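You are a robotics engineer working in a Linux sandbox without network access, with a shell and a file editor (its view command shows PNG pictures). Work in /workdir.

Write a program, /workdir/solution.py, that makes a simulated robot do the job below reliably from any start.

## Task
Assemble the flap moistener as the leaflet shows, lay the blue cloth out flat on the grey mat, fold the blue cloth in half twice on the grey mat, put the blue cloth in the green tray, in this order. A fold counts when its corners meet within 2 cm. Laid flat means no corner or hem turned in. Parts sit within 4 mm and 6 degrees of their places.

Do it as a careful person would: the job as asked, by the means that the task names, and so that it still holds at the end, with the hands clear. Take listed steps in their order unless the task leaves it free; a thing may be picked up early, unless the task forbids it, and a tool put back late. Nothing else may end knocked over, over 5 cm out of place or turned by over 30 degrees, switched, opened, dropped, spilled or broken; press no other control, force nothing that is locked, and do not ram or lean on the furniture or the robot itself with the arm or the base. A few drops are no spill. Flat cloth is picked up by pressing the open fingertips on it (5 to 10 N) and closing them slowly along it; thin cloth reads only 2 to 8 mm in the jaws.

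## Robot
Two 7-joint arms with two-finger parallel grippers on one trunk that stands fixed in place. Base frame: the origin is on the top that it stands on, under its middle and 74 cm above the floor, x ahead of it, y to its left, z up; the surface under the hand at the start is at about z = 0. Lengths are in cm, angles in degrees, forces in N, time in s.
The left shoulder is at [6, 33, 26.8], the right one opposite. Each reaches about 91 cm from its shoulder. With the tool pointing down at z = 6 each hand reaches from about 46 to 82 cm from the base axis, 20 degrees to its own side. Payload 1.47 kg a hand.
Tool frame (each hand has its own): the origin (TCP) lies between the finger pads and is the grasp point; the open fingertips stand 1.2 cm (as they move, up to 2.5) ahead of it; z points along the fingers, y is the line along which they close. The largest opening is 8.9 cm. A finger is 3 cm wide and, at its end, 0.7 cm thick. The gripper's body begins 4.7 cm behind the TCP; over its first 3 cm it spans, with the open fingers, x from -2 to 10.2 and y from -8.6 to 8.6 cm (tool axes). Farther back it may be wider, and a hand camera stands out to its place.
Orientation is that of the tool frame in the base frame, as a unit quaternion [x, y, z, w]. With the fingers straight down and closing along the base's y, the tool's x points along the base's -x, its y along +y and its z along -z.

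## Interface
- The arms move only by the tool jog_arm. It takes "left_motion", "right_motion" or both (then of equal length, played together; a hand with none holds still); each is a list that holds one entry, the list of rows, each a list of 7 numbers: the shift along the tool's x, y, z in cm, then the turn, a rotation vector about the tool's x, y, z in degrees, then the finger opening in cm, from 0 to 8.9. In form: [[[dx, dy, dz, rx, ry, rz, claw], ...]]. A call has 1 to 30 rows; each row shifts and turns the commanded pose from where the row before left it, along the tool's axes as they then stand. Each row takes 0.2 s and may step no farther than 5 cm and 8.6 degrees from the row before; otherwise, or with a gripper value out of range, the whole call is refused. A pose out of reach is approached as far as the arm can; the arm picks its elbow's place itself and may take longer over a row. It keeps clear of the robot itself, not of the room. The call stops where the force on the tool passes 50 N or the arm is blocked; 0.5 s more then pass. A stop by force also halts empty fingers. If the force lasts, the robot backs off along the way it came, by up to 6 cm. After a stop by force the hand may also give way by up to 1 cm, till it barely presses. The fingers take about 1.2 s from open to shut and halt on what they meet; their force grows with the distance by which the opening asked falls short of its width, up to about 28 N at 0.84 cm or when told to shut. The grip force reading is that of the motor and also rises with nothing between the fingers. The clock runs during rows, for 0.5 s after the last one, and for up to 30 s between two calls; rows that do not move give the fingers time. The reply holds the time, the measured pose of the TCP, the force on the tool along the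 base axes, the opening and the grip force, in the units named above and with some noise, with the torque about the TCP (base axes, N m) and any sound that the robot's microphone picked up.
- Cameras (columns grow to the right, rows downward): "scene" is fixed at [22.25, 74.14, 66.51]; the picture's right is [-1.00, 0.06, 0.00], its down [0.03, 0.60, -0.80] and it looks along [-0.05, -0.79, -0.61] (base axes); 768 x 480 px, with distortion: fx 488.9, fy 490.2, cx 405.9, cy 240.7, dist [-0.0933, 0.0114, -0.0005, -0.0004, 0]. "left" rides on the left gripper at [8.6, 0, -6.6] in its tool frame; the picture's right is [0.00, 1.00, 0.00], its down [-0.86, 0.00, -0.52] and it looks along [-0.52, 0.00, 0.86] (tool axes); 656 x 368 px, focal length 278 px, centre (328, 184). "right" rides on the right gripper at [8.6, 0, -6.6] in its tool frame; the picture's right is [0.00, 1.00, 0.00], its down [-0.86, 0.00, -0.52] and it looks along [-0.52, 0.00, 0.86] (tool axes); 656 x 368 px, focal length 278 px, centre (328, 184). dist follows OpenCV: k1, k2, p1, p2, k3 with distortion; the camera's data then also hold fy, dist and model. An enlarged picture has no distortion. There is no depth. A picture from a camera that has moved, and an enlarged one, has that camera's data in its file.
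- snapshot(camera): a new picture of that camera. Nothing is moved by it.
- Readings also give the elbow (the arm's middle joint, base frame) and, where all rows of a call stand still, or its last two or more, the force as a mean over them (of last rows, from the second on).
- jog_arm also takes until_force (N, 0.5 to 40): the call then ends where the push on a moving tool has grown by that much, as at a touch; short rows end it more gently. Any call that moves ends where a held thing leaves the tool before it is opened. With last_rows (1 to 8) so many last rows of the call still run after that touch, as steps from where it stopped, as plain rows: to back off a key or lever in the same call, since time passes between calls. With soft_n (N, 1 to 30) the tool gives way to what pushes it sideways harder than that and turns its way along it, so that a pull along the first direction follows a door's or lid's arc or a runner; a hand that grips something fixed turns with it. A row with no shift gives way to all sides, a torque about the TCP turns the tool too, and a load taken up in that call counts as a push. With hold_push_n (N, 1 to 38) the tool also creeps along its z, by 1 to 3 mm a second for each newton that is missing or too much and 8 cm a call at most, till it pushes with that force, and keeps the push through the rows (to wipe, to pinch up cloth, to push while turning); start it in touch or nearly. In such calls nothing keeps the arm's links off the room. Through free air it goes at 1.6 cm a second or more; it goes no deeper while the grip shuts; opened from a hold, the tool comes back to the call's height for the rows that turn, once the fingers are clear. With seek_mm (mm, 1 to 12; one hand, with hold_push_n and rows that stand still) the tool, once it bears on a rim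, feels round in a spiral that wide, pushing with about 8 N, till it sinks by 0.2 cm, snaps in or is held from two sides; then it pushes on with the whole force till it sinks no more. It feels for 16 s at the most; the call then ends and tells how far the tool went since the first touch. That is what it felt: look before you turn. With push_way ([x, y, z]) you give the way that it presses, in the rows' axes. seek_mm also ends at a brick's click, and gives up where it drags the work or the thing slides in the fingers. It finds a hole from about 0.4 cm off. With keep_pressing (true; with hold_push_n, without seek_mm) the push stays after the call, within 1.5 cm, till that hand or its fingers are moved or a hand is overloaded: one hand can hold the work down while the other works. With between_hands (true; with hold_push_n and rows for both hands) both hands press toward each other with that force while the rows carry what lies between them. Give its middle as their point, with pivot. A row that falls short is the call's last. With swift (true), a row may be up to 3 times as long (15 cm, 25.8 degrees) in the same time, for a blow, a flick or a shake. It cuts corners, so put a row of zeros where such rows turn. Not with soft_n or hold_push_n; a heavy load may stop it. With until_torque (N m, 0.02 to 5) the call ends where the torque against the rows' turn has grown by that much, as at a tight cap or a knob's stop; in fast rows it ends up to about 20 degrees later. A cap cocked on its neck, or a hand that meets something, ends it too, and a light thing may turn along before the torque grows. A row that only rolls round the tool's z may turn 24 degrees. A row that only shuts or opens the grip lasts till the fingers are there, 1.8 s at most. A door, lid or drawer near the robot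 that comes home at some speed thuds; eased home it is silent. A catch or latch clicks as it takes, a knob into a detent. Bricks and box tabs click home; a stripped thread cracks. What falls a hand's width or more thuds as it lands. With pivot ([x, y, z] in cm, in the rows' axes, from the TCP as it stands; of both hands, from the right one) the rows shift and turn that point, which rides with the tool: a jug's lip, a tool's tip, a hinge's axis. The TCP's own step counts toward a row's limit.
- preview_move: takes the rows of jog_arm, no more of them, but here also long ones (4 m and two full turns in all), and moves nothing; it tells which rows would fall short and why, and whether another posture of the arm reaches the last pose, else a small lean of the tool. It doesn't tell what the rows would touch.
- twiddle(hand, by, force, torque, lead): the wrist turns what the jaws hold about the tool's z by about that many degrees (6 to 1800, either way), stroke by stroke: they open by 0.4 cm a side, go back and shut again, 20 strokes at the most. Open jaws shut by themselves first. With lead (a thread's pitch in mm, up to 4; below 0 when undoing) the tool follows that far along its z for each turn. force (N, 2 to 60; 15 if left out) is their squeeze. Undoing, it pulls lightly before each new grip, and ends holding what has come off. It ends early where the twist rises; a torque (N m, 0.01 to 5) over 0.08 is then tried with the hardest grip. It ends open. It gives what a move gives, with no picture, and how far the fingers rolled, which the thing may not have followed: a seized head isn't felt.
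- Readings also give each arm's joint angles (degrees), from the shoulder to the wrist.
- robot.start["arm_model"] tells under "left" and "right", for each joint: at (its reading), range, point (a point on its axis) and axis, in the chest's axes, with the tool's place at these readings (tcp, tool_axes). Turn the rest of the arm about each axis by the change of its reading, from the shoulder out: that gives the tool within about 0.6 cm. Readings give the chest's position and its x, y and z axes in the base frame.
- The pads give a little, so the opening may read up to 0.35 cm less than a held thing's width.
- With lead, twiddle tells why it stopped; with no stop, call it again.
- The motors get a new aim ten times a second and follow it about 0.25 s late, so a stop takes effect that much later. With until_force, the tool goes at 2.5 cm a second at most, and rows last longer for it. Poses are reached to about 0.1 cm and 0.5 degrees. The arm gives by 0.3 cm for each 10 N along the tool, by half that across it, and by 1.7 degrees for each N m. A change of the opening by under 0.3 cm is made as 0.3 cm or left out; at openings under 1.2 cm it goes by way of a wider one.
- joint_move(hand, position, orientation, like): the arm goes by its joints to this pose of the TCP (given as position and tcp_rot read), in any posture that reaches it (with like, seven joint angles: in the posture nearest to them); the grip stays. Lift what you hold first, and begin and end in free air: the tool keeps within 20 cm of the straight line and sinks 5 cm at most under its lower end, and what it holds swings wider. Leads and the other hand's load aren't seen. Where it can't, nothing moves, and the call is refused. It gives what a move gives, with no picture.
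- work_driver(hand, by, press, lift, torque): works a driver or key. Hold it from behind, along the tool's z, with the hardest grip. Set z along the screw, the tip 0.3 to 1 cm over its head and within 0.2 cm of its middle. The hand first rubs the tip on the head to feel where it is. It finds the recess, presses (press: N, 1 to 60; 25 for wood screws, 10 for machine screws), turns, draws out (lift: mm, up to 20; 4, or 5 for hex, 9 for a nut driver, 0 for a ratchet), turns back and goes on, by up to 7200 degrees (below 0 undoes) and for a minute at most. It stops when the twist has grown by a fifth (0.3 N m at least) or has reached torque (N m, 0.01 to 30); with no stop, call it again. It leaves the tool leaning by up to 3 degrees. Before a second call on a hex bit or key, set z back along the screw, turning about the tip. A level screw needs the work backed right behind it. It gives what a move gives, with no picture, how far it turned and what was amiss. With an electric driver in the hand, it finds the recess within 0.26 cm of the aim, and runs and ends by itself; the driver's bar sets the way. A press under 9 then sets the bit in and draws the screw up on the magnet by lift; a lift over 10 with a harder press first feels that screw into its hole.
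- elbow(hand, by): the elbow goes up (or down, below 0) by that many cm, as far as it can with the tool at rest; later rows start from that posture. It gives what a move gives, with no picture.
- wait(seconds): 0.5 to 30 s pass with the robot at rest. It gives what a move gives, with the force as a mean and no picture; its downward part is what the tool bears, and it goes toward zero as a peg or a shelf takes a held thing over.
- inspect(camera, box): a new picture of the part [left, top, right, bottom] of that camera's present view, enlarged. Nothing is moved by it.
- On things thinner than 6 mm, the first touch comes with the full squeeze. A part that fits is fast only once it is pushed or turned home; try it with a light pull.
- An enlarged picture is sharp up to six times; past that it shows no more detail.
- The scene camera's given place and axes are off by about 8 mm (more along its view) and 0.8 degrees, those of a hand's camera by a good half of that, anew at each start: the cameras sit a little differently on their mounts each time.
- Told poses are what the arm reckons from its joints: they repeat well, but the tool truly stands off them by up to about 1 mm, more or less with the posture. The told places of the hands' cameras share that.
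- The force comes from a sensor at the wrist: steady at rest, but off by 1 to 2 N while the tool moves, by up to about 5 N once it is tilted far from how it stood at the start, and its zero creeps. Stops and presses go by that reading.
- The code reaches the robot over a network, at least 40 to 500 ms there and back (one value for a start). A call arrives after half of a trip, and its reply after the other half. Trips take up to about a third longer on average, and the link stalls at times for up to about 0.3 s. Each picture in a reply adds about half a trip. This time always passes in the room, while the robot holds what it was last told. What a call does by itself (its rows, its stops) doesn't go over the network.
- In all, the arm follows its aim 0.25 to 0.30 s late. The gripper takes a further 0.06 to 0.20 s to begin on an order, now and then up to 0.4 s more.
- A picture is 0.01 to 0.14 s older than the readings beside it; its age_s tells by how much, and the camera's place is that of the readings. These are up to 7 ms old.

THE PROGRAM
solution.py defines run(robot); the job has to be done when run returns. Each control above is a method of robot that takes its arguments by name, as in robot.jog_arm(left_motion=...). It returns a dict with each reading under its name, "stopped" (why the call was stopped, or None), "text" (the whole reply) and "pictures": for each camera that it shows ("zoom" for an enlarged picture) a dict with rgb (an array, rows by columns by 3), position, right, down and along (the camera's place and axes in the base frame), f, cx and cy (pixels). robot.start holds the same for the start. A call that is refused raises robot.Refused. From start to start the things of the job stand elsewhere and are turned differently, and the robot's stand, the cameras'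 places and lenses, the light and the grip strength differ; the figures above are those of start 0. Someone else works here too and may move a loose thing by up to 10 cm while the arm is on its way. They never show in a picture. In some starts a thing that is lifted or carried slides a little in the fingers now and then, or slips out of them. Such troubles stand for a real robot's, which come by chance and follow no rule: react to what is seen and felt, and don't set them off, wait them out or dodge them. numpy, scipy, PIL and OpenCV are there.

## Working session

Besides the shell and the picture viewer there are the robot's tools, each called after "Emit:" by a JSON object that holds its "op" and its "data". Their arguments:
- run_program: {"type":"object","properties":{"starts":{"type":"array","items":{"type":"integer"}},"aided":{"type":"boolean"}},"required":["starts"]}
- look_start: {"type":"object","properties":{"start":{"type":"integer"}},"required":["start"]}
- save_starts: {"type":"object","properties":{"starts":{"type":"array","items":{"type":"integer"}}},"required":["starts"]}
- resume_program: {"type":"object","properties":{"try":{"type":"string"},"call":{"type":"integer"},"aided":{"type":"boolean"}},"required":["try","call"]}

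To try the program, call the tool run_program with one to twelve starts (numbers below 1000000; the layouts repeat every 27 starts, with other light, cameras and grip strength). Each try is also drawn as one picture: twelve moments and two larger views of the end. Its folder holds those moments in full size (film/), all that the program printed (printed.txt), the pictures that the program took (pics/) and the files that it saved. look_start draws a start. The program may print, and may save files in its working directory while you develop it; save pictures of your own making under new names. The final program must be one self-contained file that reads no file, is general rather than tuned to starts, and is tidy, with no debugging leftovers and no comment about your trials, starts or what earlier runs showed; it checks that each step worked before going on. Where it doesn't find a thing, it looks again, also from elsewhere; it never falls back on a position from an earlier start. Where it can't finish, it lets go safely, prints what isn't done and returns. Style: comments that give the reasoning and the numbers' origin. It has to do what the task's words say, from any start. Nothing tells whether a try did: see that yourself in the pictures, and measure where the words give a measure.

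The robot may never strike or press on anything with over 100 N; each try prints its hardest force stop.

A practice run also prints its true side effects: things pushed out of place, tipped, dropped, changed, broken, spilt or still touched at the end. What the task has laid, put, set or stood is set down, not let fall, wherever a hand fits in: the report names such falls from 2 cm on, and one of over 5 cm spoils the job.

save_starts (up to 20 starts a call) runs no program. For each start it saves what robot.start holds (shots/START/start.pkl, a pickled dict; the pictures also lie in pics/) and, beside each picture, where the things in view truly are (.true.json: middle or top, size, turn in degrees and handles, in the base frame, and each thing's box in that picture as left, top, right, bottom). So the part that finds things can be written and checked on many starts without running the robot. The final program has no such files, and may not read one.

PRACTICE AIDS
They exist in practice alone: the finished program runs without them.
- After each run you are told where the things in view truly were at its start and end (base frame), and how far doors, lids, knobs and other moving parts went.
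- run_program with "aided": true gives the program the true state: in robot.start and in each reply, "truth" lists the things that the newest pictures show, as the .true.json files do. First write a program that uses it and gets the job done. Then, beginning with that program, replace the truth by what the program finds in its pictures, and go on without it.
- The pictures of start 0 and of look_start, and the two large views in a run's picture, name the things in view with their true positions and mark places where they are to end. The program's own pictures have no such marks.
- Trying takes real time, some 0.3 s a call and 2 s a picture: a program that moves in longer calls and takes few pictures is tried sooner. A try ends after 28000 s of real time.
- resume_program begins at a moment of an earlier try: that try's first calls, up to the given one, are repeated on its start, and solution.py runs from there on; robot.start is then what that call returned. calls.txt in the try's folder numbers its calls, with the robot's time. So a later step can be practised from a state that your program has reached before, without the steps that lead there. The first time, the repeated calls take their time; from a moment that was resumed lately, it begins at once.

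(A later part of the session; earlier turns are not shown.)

```bash
cd /workdir/runs; for s in 1 10 14 19 5 11 15 21 7 13 16 23; do echo "== $s $(head -1 072_start$s/log.txt)"; grep -E "look area|EARS|PRINT|spread|trail" 072_start$s/log.txt | sed -E 's/ look area ([0-9.]+) long ([0-9]+).*/ A\1/; s/ spread ([0-9]+) (.).*/ s\1\2/; s/ trail.*/ tr/; s/PRINT cloth: (.{25}).*/!\1/' | awk '/EARS/{printf "\n   %s\n",$0; next}{$1=""; printf "%s",$0}'; echo; done | grep -v '^$' | cut -c1-250
```

```text
== 1 CLOTH BEGINS {'v': 'A', 'less': 4.2}
 A0.21 tr A0.57 s38F A0.56 !the cloth does not come t A0.49 s28F A0.58 tr A0.55 tr A0.44 !the right arm cannot reac A0.50 s38F A0.53 s28F
== 10 CLOTH BEGINS {'v': 'A', 'less': 4.2}
 A0.19 tr A0.65 s38F A0.62 s28F A1.00
   107 EARS laid A1.00 0H:ok 0.6/1.0/1.4 1:ok 0.8/1.2/1.9 2:ok 0.0/-0.3/0.1 3H:pleat 1.2/1.5/0.1
 A0.99
   119 EARS cured A0.99 0H:ok 0.6/1.0/1.4 1:ok 0.8/1.2/1.9 2:ok 0.1/-0.2/0.1 3H:pleat 2.0/2.1/0.1
 s28F A0.99
   154 EARS laid A0.99 0:ok 0.7/0.9/1.3 1:up 1.1/1.6/1.9 2H:ok -0.0/-0.5/0.1 3H:pleat 2.0/1.8/0.1
 A1.00
   175 EARS cured A1.00 0:ok 0.7/1.1/1.3 1:ok 0.5/0.8/1.5 2H:ok -0.1/-0.5/0.1 3H:ok 0.6/0.4/0.1
 s28F A0.99
   206 EARS laid A0.99 0:ok 0.7/1.1/1.3 1:ok 0.8/1.1/1.5 2H:ok 0.1/-0.3/0.1 3H:pleat 1.3/0.8/0.1
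 A0.99
   219 EARS cured A0.99 0:ok 0.7/1.1/1.3 1:ok 0.6/0.9/1.5 2H:ok -0.1/-0.6/0.1 3H:pleat 1.2/0.8/0.1
 s28F A0.98
   256 EARS laid A0.98 0:ok 0.6/1.1/1.2 1H:up 2.7/3.5/1.6 2H:ok 0.9/0.3/0.1 3:ok 1.0/0.6/0.2
 A0.99
   269 EARS cured A0.99 0:ok 0.6/1.1/1.2 1H:ok 0.8/1.0/1.3 2H:ok 1.0/0.3/0.1 3:pleat 1.1/0.6/0.2
 s28F
== 14 CLOTH BEGINS {'v': 'A', 'less': 4.2}
 A0.25 tr A0.75 s38F A0.66 s28F A0.99
   112 EARS laid A0.99 0H:ok 0.0/-0.4/0.1 1H:ok 0.9/0.7/0.6 2:ok 0.2/0.1/0.1 3:ok 0.9/1.0/0.1
 s28F A1.00
   143 EARS laid A1.00 0:ok 0.2/-0.2/0.1 1H:pleat 1.6/1.7/0.8 2H:ok 0.2/0.1/0.1 3:ok 0.8/0.6/0.1
 A1.00
   155 EARS cured A1.00 0:ok 0.2/-0.4/0.1 1H:pleat 1.8/1.9/0.9 2H:ok 0.1/0.1/0.1 3:ok 0.7/0.6/0.1
 s28F A0.99
   187 EARS laid A0.99 0H:under 2.5/3.4/0.1 1H:ok 0.7/0.7/0.7 2:ok 0.3/0.2/0.1 3:ok 0.7/0.6/0.1
 s28T A0.99
   222 EARS laid A0.99 0H:up 1.4/1.9/2.2 1:ok 1.0/0.8/0.1 2:ok 0.3/0.3/0.6 3H:up 2.5/3.3/1.0
 A1.00
   243 EARS cured A1.00 0H:ok 0.3/0.4/1.3 1:ok 1.0/0.7/0.1 2:ok 0.3/0.2/0.6 3H:ok 0.8/1.0/0.9
 s28F
== 19 CLOTH BEGINS {'v': 'A', 'less': 4.2}
 A0.20 tr A0.60 s38F A0.56 s28F A0.98
   112 EARS laid A0.98 0:ok 0.3/0.1/0.1 1:pleat 1.2/1.1/0.4 2H:ok 0.4/-0.1/0.1 3H:ok 0.9/0.8/0.4
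 A0.98
   123 EARS cured A0.98 0:ok 0.4/0.1/0.1 1:ok 0.9/0.9/0.4 2H:ok 0.5/0.1/0.1 3H:ok 0.9/0.7/0.5
 !stopped in row 15 (right A0.51 s38F A0.49 tr A0.52 tr A0.43 tr A0.47 tr A0.40 s38F
== 5 CLOTH BEGINS {'v': 'B', 'less': 7.0}
 A0.22 tr A0.45 !stopped in row 26 (left h A0.35 tr A0.58 tr A0.42 tr A0.35 tr A0.35 tr A0.31 !the left hand does not ca A0.32 !stopped in row 10 (left h A0.31 tr A0.29 tr A0.39 tr A0.32 tr
== 11 CLOTH BEGINS {'v': 'B', 'less': 7.0}
 A0.26 tr A0.43 tr A0.41 tr A0.31 tr A0.40 tr A0.29 tr A0.24 tr A0.36 tr A0.27 tr A0.37 s38F A0.59 s28F A0.62 s28F
== 15 CLOTH BEGINS {'v': 'B', 'less': 7.0}
 A0.24 tr A0.47 tr A0.63 tr A0.54 tr A0.38 tr A0.47 tr A0.41 tr A0.54 s38F A0.43 s28F A0.47 !the cloth does not come t A0.23 tr A0.34 tr
== 21 CLOTH BEGINS {'v': 'B', 'less': 7.0}
 A0.21 !the left hand does not ca A0.23 tr A0.49 s38F A0.57 s28F A0.60 !the cloth does not come t A0.43 s38F A0.49 tr A0.30 tr A0.33 tr A0.31 !stopped in row 16 (right A0.17 tr
== 7 CLOTH BEGINS {'v': 'C', 'less': 7.0}
 A0.19 tr A0.56 s38F A0.70 s28F A0.93
   107 EARS laid A0.93 0H:under 1.8/3.8/0.1 1:pleat 1.5/1.1/0.1 2:ok 0.0/-0.0/0.1 3H:under 2.1/4.3/0.1
 A0.92
   119 EARS cured A0.92 0H:under 1.6/3.7/0.1 1:under 3.2/2.8/0.1 2:ok -0.0/-0.2/0.1 3H:under 2.1/4.2/0.1
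 s28T A0.59 s28F A0.50 s28F A0.45 tr A0.39 s38F A0.50 s28F
== 13 CLOTH BEGINS {'v': 'C', 'less': 7.0}
 A0.22 tr A0.57 s38F A0.48 s28F A0.74 !the cloth does not come t A0.40 !stopped in row 1 (left ha A0.36 tr A0.37 tr A0.34 tr A0.44 tr A0.34 PRINT cloth: the cloth has been moved A0.34 tr A0.38 tr
== 16 CLOTH BEGINS {'v': 'C', 'less': 7.0}
 A0.23 tr A0.47 tr A0.40 s38F A0.45 s28F A0.51 s28F A0.45 s28F A0.30 tr A0.39 s38F A0.40 s38F A0.60 s28F
== 23 CLOTH BEGINS {'v': 'C', 'less': 7.0}
 A0.23 tr A0.41 s38F A0.34 s28F A0.29 tr A0.36 tr A0.29 tr A0.38 !stopped in row 3 (left ha A0.38 tr A0.41 tr A0.29 tr A0.40 tr A0.51 !the right arm cannot reac A0.25 !the right arm cannot reac
```

```bash
cd /workdir; wc -l src/*; cat src/j_cloth.py
```

```text
   137 src/a_head.py
   172 src/b_arm.py
   347 src/c_robot.py
   143 src/d_camera.py
   205 src/e_room.py
   169 src/f_cloth_see.py
   139 src/g_pair.py
   352 src/h_parts.py
   469 src/i_assemble.py
   553 src/j_cloth.py
   332 src/k_fold.py
    43 src/m_run.py
  3061 total
# ---------------------------------------------------------------------------------------------
# Handling the cloth
# ---------------------------------------------------------------------------------------------

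CLOTH_HOVER = 9.0        # clear of the crumpled cloth, which stands up to 6.5 high
HOLDING = 0.05           # the jaws read 0.00 when empty, about 0.1 on one layer
FIRM = 0.14              # and 0.16 or more on a tuft, which holds much better
LAYER = 0.16             # a layer's thickness under a fingertip, from the wrist's torque
# A pinch is the jaws' opening, and how far inside the cloth's edge the inner finger stands.
CORNER_PINCH = (3.0, 3.3)


class Grip:
    """A place to pinch. The inner finger stays there while the outer one gathers the cloth.

    With both fingers on the cloth (`layers` is 0), or with pads that rock, only the uppermost
    layer comes up. To get them all, the outer finger has to scrape along the top beside them.
    """

    CREEP = 1.0      # a second try opens wider, and goes this much farther in for each cm of that

    def __init__(self, edge, inward, pinch, layers=0, lean=(0.0, 0.0)):
        self.opening, self.depth = pinch
        self.inward, self.xy, self.lean = inward, edge + inward * self.depth, np.array(lean)
        self.sides, self.layers = (heading(inward) + 90, heading(inward) - 90), layers

    @classmethod
    def on(cls, corner):
        """A pinch creases the cloth for good, so it takes no more of a corner than it must."""
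        return cls(corner.xy + corner.inward * max(corner.cut - 1.0, 0), corner.inward, CORNER_PINCH)

    def hold(self):
        """Where the fingertips are once they have shut."""
        return self.xy

    def dip(self, opening):
        """The outward lean that has one fingertip (0.7 thick) on the layers and one on the top."""
        return min(np.degrees(self.layers * LAYER / (opening + 0.7)), 10.0)

    def spots(self, side):
        """Over the place, and down on it."""
        xy = self.xy - self.inward * self.opening / 2
        return (Spot(xy, CLOTH_HOVER, side, self.opening, self.lean),
                Spot(xy - unit(self.lean) * 0.8, 0, side, self.opening,
                     self.lean - self.inward * self.dip(self.opening), self.layers > 0))

    def closing(self, p, r, opening):
        """The poses, 3 to a centimetre, in which the jaws shut about the inner fingertip."""
        def to_inner(gap):
            return np.array([0, np.sign(r[:2, 1] @ self.inward) * (gap + 0.7) / 2, tip_lead(opening)])

        path, inner = [], p + r @ to_inner(opening)
        for gap in (opening, *np.linspace(opening, 0, int(3 * opening)), 0):
            leaning = turn(at(left_of(self.inward), 0), self.dip(self.opening) - self.dip(gap)) @ r
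            path.append((inner - leaning @ to_inner(gap), leaning, gap))
        return path


class Ridge(Grip):
    """A pinch astride a line: both fingers move in, so that the line comes up as its crest."""

    CREEP = 0.0

    def __init__(self, xy, across):
        super().__init__(xy, across, (4.0, 2.0))

    def hold(self):
        return self.xy - self.inward * self.depth

    def closing(self, p, r, opening):
        return [(p + r[:, 2] * (tip_lead(opening) - tip_lead(gap)), r, gap)
                for gap in (opening, *np.linspace(opening, 0, int(3 * opening)), 0)]


class ClothHands:
    """What the hands can do with the cloth: see it, pinch it, lead it and let it go."""

    def __init__(self, rig, mat, centre):
        self.rig, self.mat, self.centre = rig, mat, np.array(centre[:2])
        self.arms, self.planner = list(rig.arms.values()), Planner(rig)

    def masked(self, view):
        """The view less the moistener's well, which is as blue as the cloth."""
        well = self.rig.obstacles["well"]
        view.hide(well.centre + (well.corners() - well.centre) * 1.3)
        return view

    def look(self, size=30.0, level=0.2):
        """The cloth's outline, from as many views as it takes to see all round it."""
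        views, outline, distance = [], None, 46.0
        for _ in range(4):
            area = Box(self.centre, self.mat[2], size, size, 0).corners()[::2]
            try:
                views.insert(0, self.masked(self.rig.look_down(
                    area, distance, size < 30 and not views, views[0].pose()[0] if views else None)))
            except Trouble:
                distance = 52.0 if distance < 50 else 38.0
                continue
            outline, whole = trace_cloth(views, self.centre, 36, level)
            if outline is None:
                outline, distance = trace_cloth(views, (28, 0), 72, level)[0], 56.0
            if outline is not None:
                shift, self.centre = dist(outline.centre, self.centre), outline.centre
                if whole and shift < distance / 4:
                    break
        if outline is None:
            raise Trouble("the cloth is not to be seen")
        return outline

    def touch(self, arm, p):
        self.rig.move(arm, p - 0.8 * UP, step=0.3, until_force=3)

    def still_there(self, arm, outline):
        """Whether the cloth near this hand lies as it was seen: someone may have moved it."""
        view, near = self.masked(self.rig.look(arm)), outline.loop[::3]
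        out = -left_of(np.roll(near, -2, axis=0) - np.roll(near, 2, axis=0))
        out *= 1.6 / np.linalg.norm(out, axis=1, keepdims=True)
        inside = (near - out)[np.linalg.norm(near - arm.p[:2], axis=1) < 9]
        outside = (near + out)[np.linalg.norm(near - arm.p[:2], axis=1) < 6]
        right = []
        for points, blue in ((inside, True), (outside, False)):
            pixels = view.project(np.c_[points, np.full(len(points), 0.2)])
            # Seen from so low, the cloth shines and is only half as blue.
            seen = view.sample(navy(view), pixels[None])[0] > CLOTH_BLUE / 2
            right.append((seen == blue)[view.shows(pixels)])
        return all(len(r) < 6 or np.mean(r) > least for r, least in zip(right, (0.4, 0.3)))

    def pinch(self, grips, poses, outline):
        """Go to the first two stations, press the open fingertips on the cloth and close them."""
        rig, downs = self.rig, poses[1]
        self.planner.approach(poses)
        rig.move_both([{arm: (p + 2.5 * UP, r, claw) for arm, (p, r, claw) in downs.items()}])
        for arm in downs:
            self.touch(arm, downs[arm][0])
        if not self.still_there(arm, outline):
            raise Trouble("the cloth has been moved")
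        for arm, (p, r, opening) in downs.items():
            inward = at(grips[arm].inward, 0) * grips[arm].CREEP
            for wider in (0.0, 0.6, 1.2):
                if wider:
                    rig.move(arm, at(p, p[2] + 1.2), r, opening + wider)
                    rig.move(arm, arm.aim_p + inward * wider)
                    self.touch(arm, p + inward * wider)
                rig.jog({arm: grips[arm].closing(arm.aim_p, arm.aim_r, arm.claw)}, hold_push_n=8)
                if arm.opening > FIRM:
                    break
            if arm.opening < HOLDING:
                raise Trouble(f"the {arm.name} hand does not catch the cloth")

    def lead(self, poses, step=3.0):
        """Take the holding hands through these stations."""
        stopped = self.rig.move_both(poses, step)
        if stopped or any(arm.opening < HOLDING for arm in poses[0]):
            raise Trouble(stopped or "the cloth slipped out of the fingers")

    def release(self, arms, away=None):
        """Open these hands and lift them off the cloth, on to the station `away` if one is given."""
        rig = self.rig
        rig.jog({arm: [(arm.aim_p, arm.aim_r, max(arm.claw, 3.0))] for arm in arms})
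        for arm in arms:
            arm.busy = False
        stations = [{arm: (arm.aim_p - 4 * arm.aim_r[:, 2], arm.aim_r, arm.claw) for arm in arms}]
        if away is not None:
            stations.append({arm: (*away[arm][:2], arm.claw) for arm in arms})
        with contextlib.suppress(Trouble):
            rig.move_both(stations, 4.0)
        for arm in arms:
            rig.withdraw(arm, 6.0)

    def rub(self, place, inward, narrow, wide, draw=0.0, level=False):
        """Press the fingertips on the cloth, the inner one at `place`; then draw that one inward
        while the jaws open from `narrow` to `wide`. False if no hand gets there."""
        first, last = place - inward * narrow / 2, place + inward * (draw - wide / 2)
        found = self.planner.one_hand([
            (0, [Spot(first, 7, side, narrow), Spot(first, 0, side, narrow),
                 Spot(last, 0, side, wide), Spot(last, 7, side, wide)])
            for side in (heading(inward) + 90, heading(inward) - 90)])
        if found is None:
            return False
        arm, poses, _ = found
        self.planner.approach(poses)
        # Leaning by 3 degrees puts the push on the inner finger alone.
        p, r = poses[1][arm][0], turn(at(left_of(inward), 0), 0 if level else 3) @ poses[1][arm][1]
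        self.rig.move(arm, p + 2.5 * UP, r)
        self.touch(arm, p)
        outward, path = r[:, 1] * -np.sign(r[:2, 1] @ inward), []
        for share in (0, 0, *np.linspace(0, 1, int(1.5 * (wide - narrow + draw)) + 3), 1, 1):
            opening = narrow + (wide - narrow) * share
            path.append((arm.aim_p + outward * (opening - narrow) / 2 + at(inward, 0) * draw * share
                         + r[:, 2] * (tip_lead(narrow) - tip_lead(opening)), r, opening))
        self.rig.jog({arm: path}, hold_push_n=5 if level else 4)
        self.release([arm], poses[-1])
        return True

    def stroke(self, corner, inward, depth):
        """One fingertip holds the cloth `depth` inside a corner; the other brushes out over it."""
        return self.rub(corner + inward * depth, inward, 1.2, FULL_OPEN)

    def cure(self, outline, corner, attempt):
        """Work at a corner of the flat cloth whose tip is missing; False if no hand gets there.

        The outline does not tell what ails it, so three remedies take turns. A stroke lays out a
        tip that is turned up. A tug, with the outer fingertip pressed on the very edge, draws out
        a pleat. A tip that is turned under rolls out if the cloth over it is first drawn inward.
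        """
        cut = -outline.depth(corner)
        edge = outline.loop[np.linalg.norm(outline.loop - corner, axis=1).argmin()]
        # A flap's tip lies mirrored in its crease, and the stroke has to begin beyond it.
        inward = unit(unit(outline.centre - corner) + unit(edge - corner) * np.clip(cut - 1.5, 0, 2))
        if attempt % 3 == 0 or (attempt % 3 == 1 and cut > 2.5):
            return self.stroke(corner, inward, max(2 * cut + 3.2, 6.5))
        if attempt % 3 == 2:
            self.rub(edge + inward * 1.55, inward, 5.5, 5.5, max(2 * cut - 0.9, 2.5))
        return self.rub(edge + inward * 4.05, inward, 3.5, min(4 + cut, FULL_OPEN), level=True)

    def slide(self, outline, goal, swing):
        """Slide the cloth's middle to `goal`, and turn it, with the open fingertips pressed on it.

        They press near the edge that leads, so as to draw the cloth rather than push it, and so
        far to the side that the pull itself turns it (0.38 sides is a square's mean radius).
        For a large turn they press in the middle, which only a folded cloth stands.
        """
        middle = outline.quad().mean(axis=0)
        onward, ways, spin = unit(goal - middle), [], abs(swing) > 25
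        aside = np.clip(-0.38 ** 2 * outline.area * np.radians(swing) / (dist(goal, middle) + 1), -8, 8)
        leads = [onward * ahead + left_of(onward) * aside for ahead in np.arange(18, 0, -0.5)]
        lead = next((lead for lead in leads if not spin and min(
            outline.depth(middle + lead + left_of(onward) * s) for s in (-5, 5)) > 2), np.zeros(2))
        for share, side in itertools.product((1, 0.7, 0.4, 0), range(0, 360, 90)):
            ways.append((1 - share + side % 180 / 200, [
                Spot(middle + (goal - middle) * s + way(heading(lead) + swing * s) * np.hypot(*lead) * share,
                     z, heading(onward) + side + swing * s, FULL_OPEN)
                for s, z in ((0, 7), (0, 0), (0.5, 0), (1, 0), (1, 7))]))
        found = self.planner.one_hand(ways, -2.0)
        if found is None:
            raise Trouble("no hand can slide the cloth")
        arm, poses, _ = found
        self.planner.approach(poses)
        p, r, _ = poses[1][arm]
        self.rig.move(arm, p + 2.5 * UP, r)
        self.touch(arm, p)
        path, offset = [(arm.aim_p, arm.aim_r, FULL_OPEN)], arm.aim_p - p
        for end, end_r, _ in (pose[arm] for pose in poses[2:4]):
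            count = int(max(dist(end + offset, path[-1][0]), abs(swing) / 9)) + 1
            path += self.rig.line(path[-1], (end + offset, end_r, FULL_OPEN), count=count)
        self.rig.jog({arm: path}, hold_push_n=4)
        self.centre = goal
        self.release([arm], poses[-1])


class Drape:
    """A shape in which two hands lay the cloth down, drawing it after them.

    They hold it `held_in` behind its leading edge, and end `low` over the top with the jaws
    turned by `twist`.
    """

    def __init__(self, width, depth, held_in, twist=0.0, low=0.6):
        self.width, self.depth, self.held_in, self.twist, self.low = width, depth, held_in, twist, low
        self.hang = depth - held_in


SQUARE = Drape(CLOTH_SIDE, CLOTH_SIDE, CORNER_PINCH[1] / np.sqrt(2), twist=45.0)
TRIANGLE = Drape(38.0, 23.0, 1.0)
HALF = Drape(CLOTH_SIDE, CLOTH_SIDE / 2, 1.0, low=1.0)


class Spreader(ClothHands):
    """Lays the cloth out.

    Hung from one point, its lowest point is a corner. Trailed so over the mat, it shows two
    opposite corners; drawn taut by those, it lies down as a triangle whose short sides are hems;
    drawn taut by a hem, it lies down flat.
    """

    def __init__(self, rig, mat, centre):
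        super().__init__(rig, mat, centre)
        self.home = mat[:2]                    # the cloth is spread near here
        self.head = None                       # where it was let go, if it was last trailed
        self.widest, self.stuck, self.trails = 0.0, 0, 0

    def ease(self, xy):
        """0 where a hand can come straight down; below that, by how many cm it is hemmed in."""
        point = at(xy, 1)[None]
        return min(0, dist(xy, (0, 0)) - 17, *(dist(xy, arm.base) - 22 for arm in self.arms),
                   *(thing.distance(point)[0] - 7 for thing in self.rig.obstacles.values()))

    def on_mat(self, along, across):
        """The point this far from the mat's middle along it, and across it toward the wall."""
        back = self.rig.obstacles["wall"].normal
< truncated 37 characters > left_of(back) + across * back

    def room_for(self, quad):
        """How far a cloth that covered this rectangle would be from everything else."""
        cover = cover_of(quad, 11)
        return self.rig.free(np.c_[cover, np.full(len(cover), 0.5)])

    def beds(self, drape):
        """Places to lay the square or the triangle, best first: (cost, middle, travel heading).

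        The hands' next work will be at its corners, so those have to be easy to get at.
        """
        beds = []
        for u, v, toward in itertools.product(range(-18, 19, 3), range(-9, 28, 3),
                                              range(0, 360, 90 if drape is SQUARE else 45)):
            middle, toward = self.on_mat(u, v), self.mat[2] + toward
            room = self.room_for(rectangle_at(middle, way(toward), drape.depth, drape.width))
            if room > 0:
                corners = rectangle_at(middle, way(toward), drape.depth - 4, drape.width - 4)
                if drape is TRIANGLE:
                    corners[[0, 3]] = corners[[0, 3]].mean(axis=0)
                beds.append((dist(middle, self.home) / 20 + max(3 - room, 0) / 2
                             - sum(map(self.ease, corners)) / 3, middle, toward))
        return sorted(beds, key=lambda bed: bed[0])[:80]

    def abreast(self, middle, across, span, z, cameras, twist=0.0):
        """A station of both hands; `across` is the heading from the right one to the left one.

        With a twist of 45 the jaws close along the diagonals of a cloth that lies to the left
        of that heading.
        """
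        return {arm: Spot(middle + sign * way(across) * span / 2, z, across + camera + sign * twist)
                for arm, sign, camera in zip(self.arms, (1, -1), cameras)}

    def laying(self, drape, bed, across, cameras, run_up, span):
        """Stations from hanging to lying. The way follows the curve in which the cloth trails
        over the mat, so that it is drawn a little all the while and its corners straighten.
        They touch down at a shallow angle: a steep one turns them under."""
        hang, toward = drape.hang, way(bed[2])
        end = bed[1] + toward * (drape.depth / 2 - drape.held_in)
        twist = drape.twist * np.sign(way(across + 90) @ -toward)
        return [self.abreast(end - toward * back, across, span - 0.4 * share, z, cameras, twist * share)
                for back, z, share in (
                    (hang + run_up, hang + 4, 0), (hang + run_up - 1, hang + 0.5, 0),
                    (hang - 3, hang - 4, 0), (0.45 * hang, 0.55 * hang, 0.2), (3, 4.5, 0.8),
                    (0, drape.low, 1))]

    def lifting(self, holds, hanging, cameras):
        """Stations from holds {arm: (point, side)} to the station where the cloth hangs."""
        (left, _), (right, _) = (holds[arm] for arm in self.arms)
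        high = [hanging[arm].tip for arm in self.arms]
        across, middle = heading(left - right), (left + right)[:2] / 2
        swing, goal = wrap(heading(high[0] - high[1]) - across), (high[0] + high[1])[:2] / 2
        span = min(dist(left, right) - 1.0, dist(*high))
        first = self.abreast(middle, across, span, max(left[2], 12), cameras)
        return [{arm: Spot(spot.tip, spot.tip[2], spot.side + wrap(holds[arm][1] - spot.side) / 2)
                 for arm, spot in first.items()},
                self.abreast((middle + goal) / 2, across + swing / 2, span, max(left[2], 26), cameras),
                self.abreast(goal, across + swing, span, high[0][2], cameras)]

    def best_bed(self, drape, beds, holds, span, inside=0, before=(), floor=-9.0):
        """(score, poses, how to lay) for hands that hold the cloth at these places.

        `inside` is above 0 if the cloth had better lie to the left of the way from the right hand
        to the left one, and its size is what the other side costs.
        """
        best, plan = (floor, None, None), self.planner.plan
        start = heading(holds[self.arms[0]][0] - holds[self.arms[1]][0])
        choices = [[c for c in (0, 180) if abs(wrap(holds[arm][1] - start - c)) < 100]
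                   for arm in self.arms]
        options = []
        for bed, sense, run_up in itertools.product(beds, (90, -90), (8, 4)):
            swing = abs(wrap(bed[2] + sense - start))
            cost = bed[0] + swing / 300 + (8 - run_up) / 10 + abs(inside) * (inside * sense < 0)
            if swing < 125:
                options.append((cost, bed, bed[2] + sense, run_up))
        for cost, bed, across, run_up in sorted(options, key=lambda option: option[0]):
            for cameras in itertools.product(*choices):
                if 2.0 - cost < best[0] + 0.2:
                    return best
                lay = self.laying(drape, bed, across, cameras, run_up, span)
                below = np.linspace(*(at(spot.tip, 3) for spot in lay[0].values()), 9)
                if self.rig.free(below) < 1.5 or plan(lay[::-1], best[0] + cost + 0.1)[1] is None:
                    continue
                score, poses = plan([*before, *self.lifting(holds, lay[0], cameras), *lay],
                                    best[0] + cost + 0.1)
                if poses is not None and self.planner.passable(poses):
                    best = (score - cost, poses, (drape, bed, across, cameras, run_up))
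        return best

    def best_lift(self, drape, beds, options, span, floor):
        """(score, poses, grips, how to lay) for the best of these (inside, left grip, right grip)."""
        best = (floor, None, None, None)
        for inside, *both in options:
            grips = dict(zip(self.arms, both))
            for sides in itertools.product(*(grip.sides for grip in both)):
                down = [dict(zip(self.arms, spots)) for spots in zip(*map(Grip.spots, both, sides))]
                if self.planner.plan(down, max(best[0], -1.0))[1] is not None:
                    holds = {arm: (at(grips[arm].hold(), 0), side) for arm, side in zip(self.arms, sides)}
                    score, poses, how = self.best_bed(drape, beds, holds, span, inside, down, best[0])
                    if poses is not None:
                        best = (score, poses, grips, how)
        return best

    def stretch(self, across):
        """Draw the hands apart until the cloth is taut; returns the span that it then has."""
        left, right = self.arms
        slack = (right.force - left.force)[:2] @ way(across) / 2
        for _ in range(4):
            count = int((39 - dist(left.tips(), right.tips())) / 0.8)
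            self.rig.jog({arm: [(arm.aim_p + at(way(across), 0) * sign * 0.4 * (k + 1), arm.aim_r, 0)
                                for k in range(max(count, 1))]
                          for arm, sign in ((left, 1), (right, -1))}, until_force=2.5)
            pull = (right.force - left.force)[:2] @ way(across) / 2 - slack
            if min(left.opening, right.opening) < HOLDING:
                break
            if pull > 0.6:
                # The cloth gives by about 0.8 cm for each newton.
                return dist(left.tips(), right.tips()) - 0.8 * min(pull, 2.0) + 0.2
        raise Trouble("the cloth does not come taut")

    def spread(self, outline, first, last, drape, turn_over=False):
        """Take two corners, draw them taut and lay the cloth from them; False if the hands cannot."""
        keep, ends = -3.0 if turn_over else 0.5 * (drape is SQUARE), (Grip.on(first), Grip.on(last))
        _, poses, grips, how = self.best_lift(
            drape, self.beds(drape), [(keep, *ends[::-1]), (-keep, *ends)], drape.width - 4.2, -9.0)
        if poses is None:
            return False
        self.pinch(grips, poses, outline)
        self.lead(poses[2:5], 4.0)
        span = self.stretch(how[2])
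        poses = self.planner.plan(self.laying(*how, span), -3.0)[1]
        # The span tells whether the two corners are neighbours or opposite ones.
        held = SQUARE if span < CLOTH_SIDE else TRIANGLE
        if poses is None or held is not drape or not self.planner.passable(poses):
            holds = {arm: (arm.tips(), side_of(arm.r)) for arm in self.arms}
            _, poses, how = self.best_bed(held, self.beds(held), holds, span)
            if poses is None:
                raise Trouble("the hands have no room to lay the cloth")
        self.lay(poses, how[1])
        return True

    def lay(self, poses, bed):
        self.lead(poses, 2.0)
        self.centre = bed[1]
        self.release(self.arms, poses[-3])

    def trailing(self, arm, tip, side, before=()):
        """(score, poses) for lifting the cloth from there and trailing it, 40 cm long, on the top.

        It is to lie crosswise before the robot, with one end handy for each arm.
        """
        lines, best = [], (-9.0, None)
        for u, v, slant, sense in itertools.product((-8, -4, 0, 4, 8), range(-12, 25, 6),
                                                    (-40, -20, 0, 20, 40), (90, -90)):
            middle, onward = self.on_mat(u, v), way(sense + slant)
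            start, end = middle - onward * 21, middle + onward * 19
            if self.rig.free(np.linspace(at(start, 1), at(end, 1), 9)) > 6:
                lines.append((abs(v) / 25 + abs(u) / 50 + abs(slant) / 80 + dist(tip[:2], start) / 100
                              - (self.ease(start + 3 * onward) + self.ease(end)) / 3, start, onward))
        for cost, start, onward in sorted(lines, key=lambda line: line[0])[:60]:
            for swing in (0, 60, -60):
                if 2.0 - cost - abs(swing) / 200 < best[0] + 0.2:
                    continue
                spots = [*before, Spot(tip, max(tip[2], 14), side),
                         Spot((tip[:2] + start) / 2, max(tip[2], 30), side + swing / 2),
                         *(Spot(start + onward * s, z, side + swing)
                           for s, z in ((0, 39), (14, 28), (28, 14), (38, 4), (40, 1)))]
                score, poses = self.planner.plan([{arm: spot} for spot in spots], best[0] + cost)
                if poses is not None and self.planner.passable(poses):
                    best = max(best, (score - cost - abs(swing) / 200, poses), key=lambda b: b[0])
        return best

    def lay_trail(self, arm, poses):
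        self.lead(poses, 3.5)
        self.head = arm.tips()[:2]
        self.centre = (self.head + poses[-5][arm][0][:2]) / 2
        self.release([arm], poses[-3])

    def trail(self, outline, skip, loose):
        """Take the likeliest of the cloth's own corners, but for the first few, and trail it."""
        def promise(corner):
            if self.head is not None:
                return dist(corner.xy, self.head)
            return (min(*corner.legs, 7) / 7 - corner.oddness()
                    + dist(corner.xy, outline.centre) / 8 + corner.xy @ loose)

        corners = sorted(outline.corners, key=promise, reverse=True)
        for corner in corners[skip:] + corners[:skip]:
            grip = Grip.on(corner)
            _, poses, arm = max(((*self.trailing(arm, at(grip.xy, 0), side, grip.spots(side)), arm)
                                 for arm in self.arms for side in grip.sides
                                 if self.planner.plan([{arm: s} for s in grip.spots(side)])[1]),
                                key=lambda option: option[0], default=(0, None, None))
            if poses is not None:
                self.pinch({arm: grip}, poses, outline)
                return self.lay_trail(arm, poses[2:])
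        raise Trouble("no hand can take the cloth where it lies")

    def put_down(self):
        """After trouble: let go of the cloth, first trailing it on the top if it hangs."""
        self.planner.known.clear()
        busy = [arm for arm in self.arms if arm.busy]
        high = [arm for arm in busy if arm.opening > HOLDING and arm.claw == 0 and arm.tips()[2] > 6]
        if len(busy) > len(high[:1]):
            self.release([arm for arm in busy if arm not in high[:1]])
        for arm in high[:1]:
            with contextlib.suppress(Trouble):
                poses = self.trailing(arm, arm.tips(), side_of(arm.r))[1]
                if poses is not None:
                    self.rig.make_way(self.rig.other(arm), np.vstack(
                        [self.rig.bulk(arm, arm.posture(*pose[arm][:2])) for pose in poses]))
                    self.lay_trail(arm, poses)
            if arm.busy:
                with contextlib.suppress(Trouble):
                    self.rig.move(arm, at(arm.aim_p, 4), step=2, until_force=5)
                self.release([arm])
        self.rig.regroup()

    def overhang(self, points):
        """How far these points stand out over the mat's edges."""
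        local = (np.asarray(points) - self.mat[:2]) @ turn(UP, self.mat[2])[:2, :2]
        return float((np.abs(local) - np.divide(MAT_SIZE, 2)).max())

    def smooth(self, outline, least, attempt):
        """Work at the corners of which more than `least` is missing; False if nothing was done.

        Where the hands cannot get at one, the cloth is slid to a place where they can.
        """
        flawed = [corner for corner in outline.quad() if -outline.depth(corner) > least]
        missed = [corner for corner in flawed if not self.cure(outline, corner, attempt)]
        if not flawed or len(missed) < len(flawed):
            return bool(flawed)
        shifts = [bed[1] - outline.centre for bed in self.beds(SQUARE) if dist(bed[1], outline.centre) > 4]
        if shifts:
            self.slide(outline, outline.centre + min(shifts, key=lambda shift: np.hypot(*shift) / 8 - sum(
                self.ease(corner + shift) for corner in missed)), 0)
        return bool(shifts)

    def open_out(self, outline, loose):
        """One step toward lying flat: spread the cloth by two corners, or else trail it by one.

        If it is known to be folded, `loose` points to where its own corners lie.
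        """
        share, ends = outline.area / CLOTH_SIDE ** 2, outline.ends()
        length, self.stuck = dist(ends[0].xy, ends[1].xy), self.stuck + 1
        if share > min(self.widest + 0.05, 0.8):
            self.widest, self.stuck = share, 0
        if self.head is not None and length > 31:
            pairs = [(*ends, TRIANGLE)]
        elif self.head is None and share > 0.33 and self.stuck < 3:
            pairs = [(a, b, SQUARE) for doubt, a, b in outline.hems()[:4]
                     if doubt < 1 + share and (a.xy + b.xy - 2 * outline.centre) @ loose >= 0]
        else:
            pairs = []
        # What cannot be smoothed out is tucked under, and will lie on top once it is turned over.
        if any(self.spread(outline, *pair, share > 0.9) for pair in pairs):
            self.head, self.trails = None, 0
        else:
            # A folded cloth can be trailed to and fro by its creases for ever: break that round.
            self.widest, self.stuck, self.trails = 0.0, 0, self.trails + 1
            self.trail(outline, int(self.trails % 3 == 0 and length < 31), loose)
```

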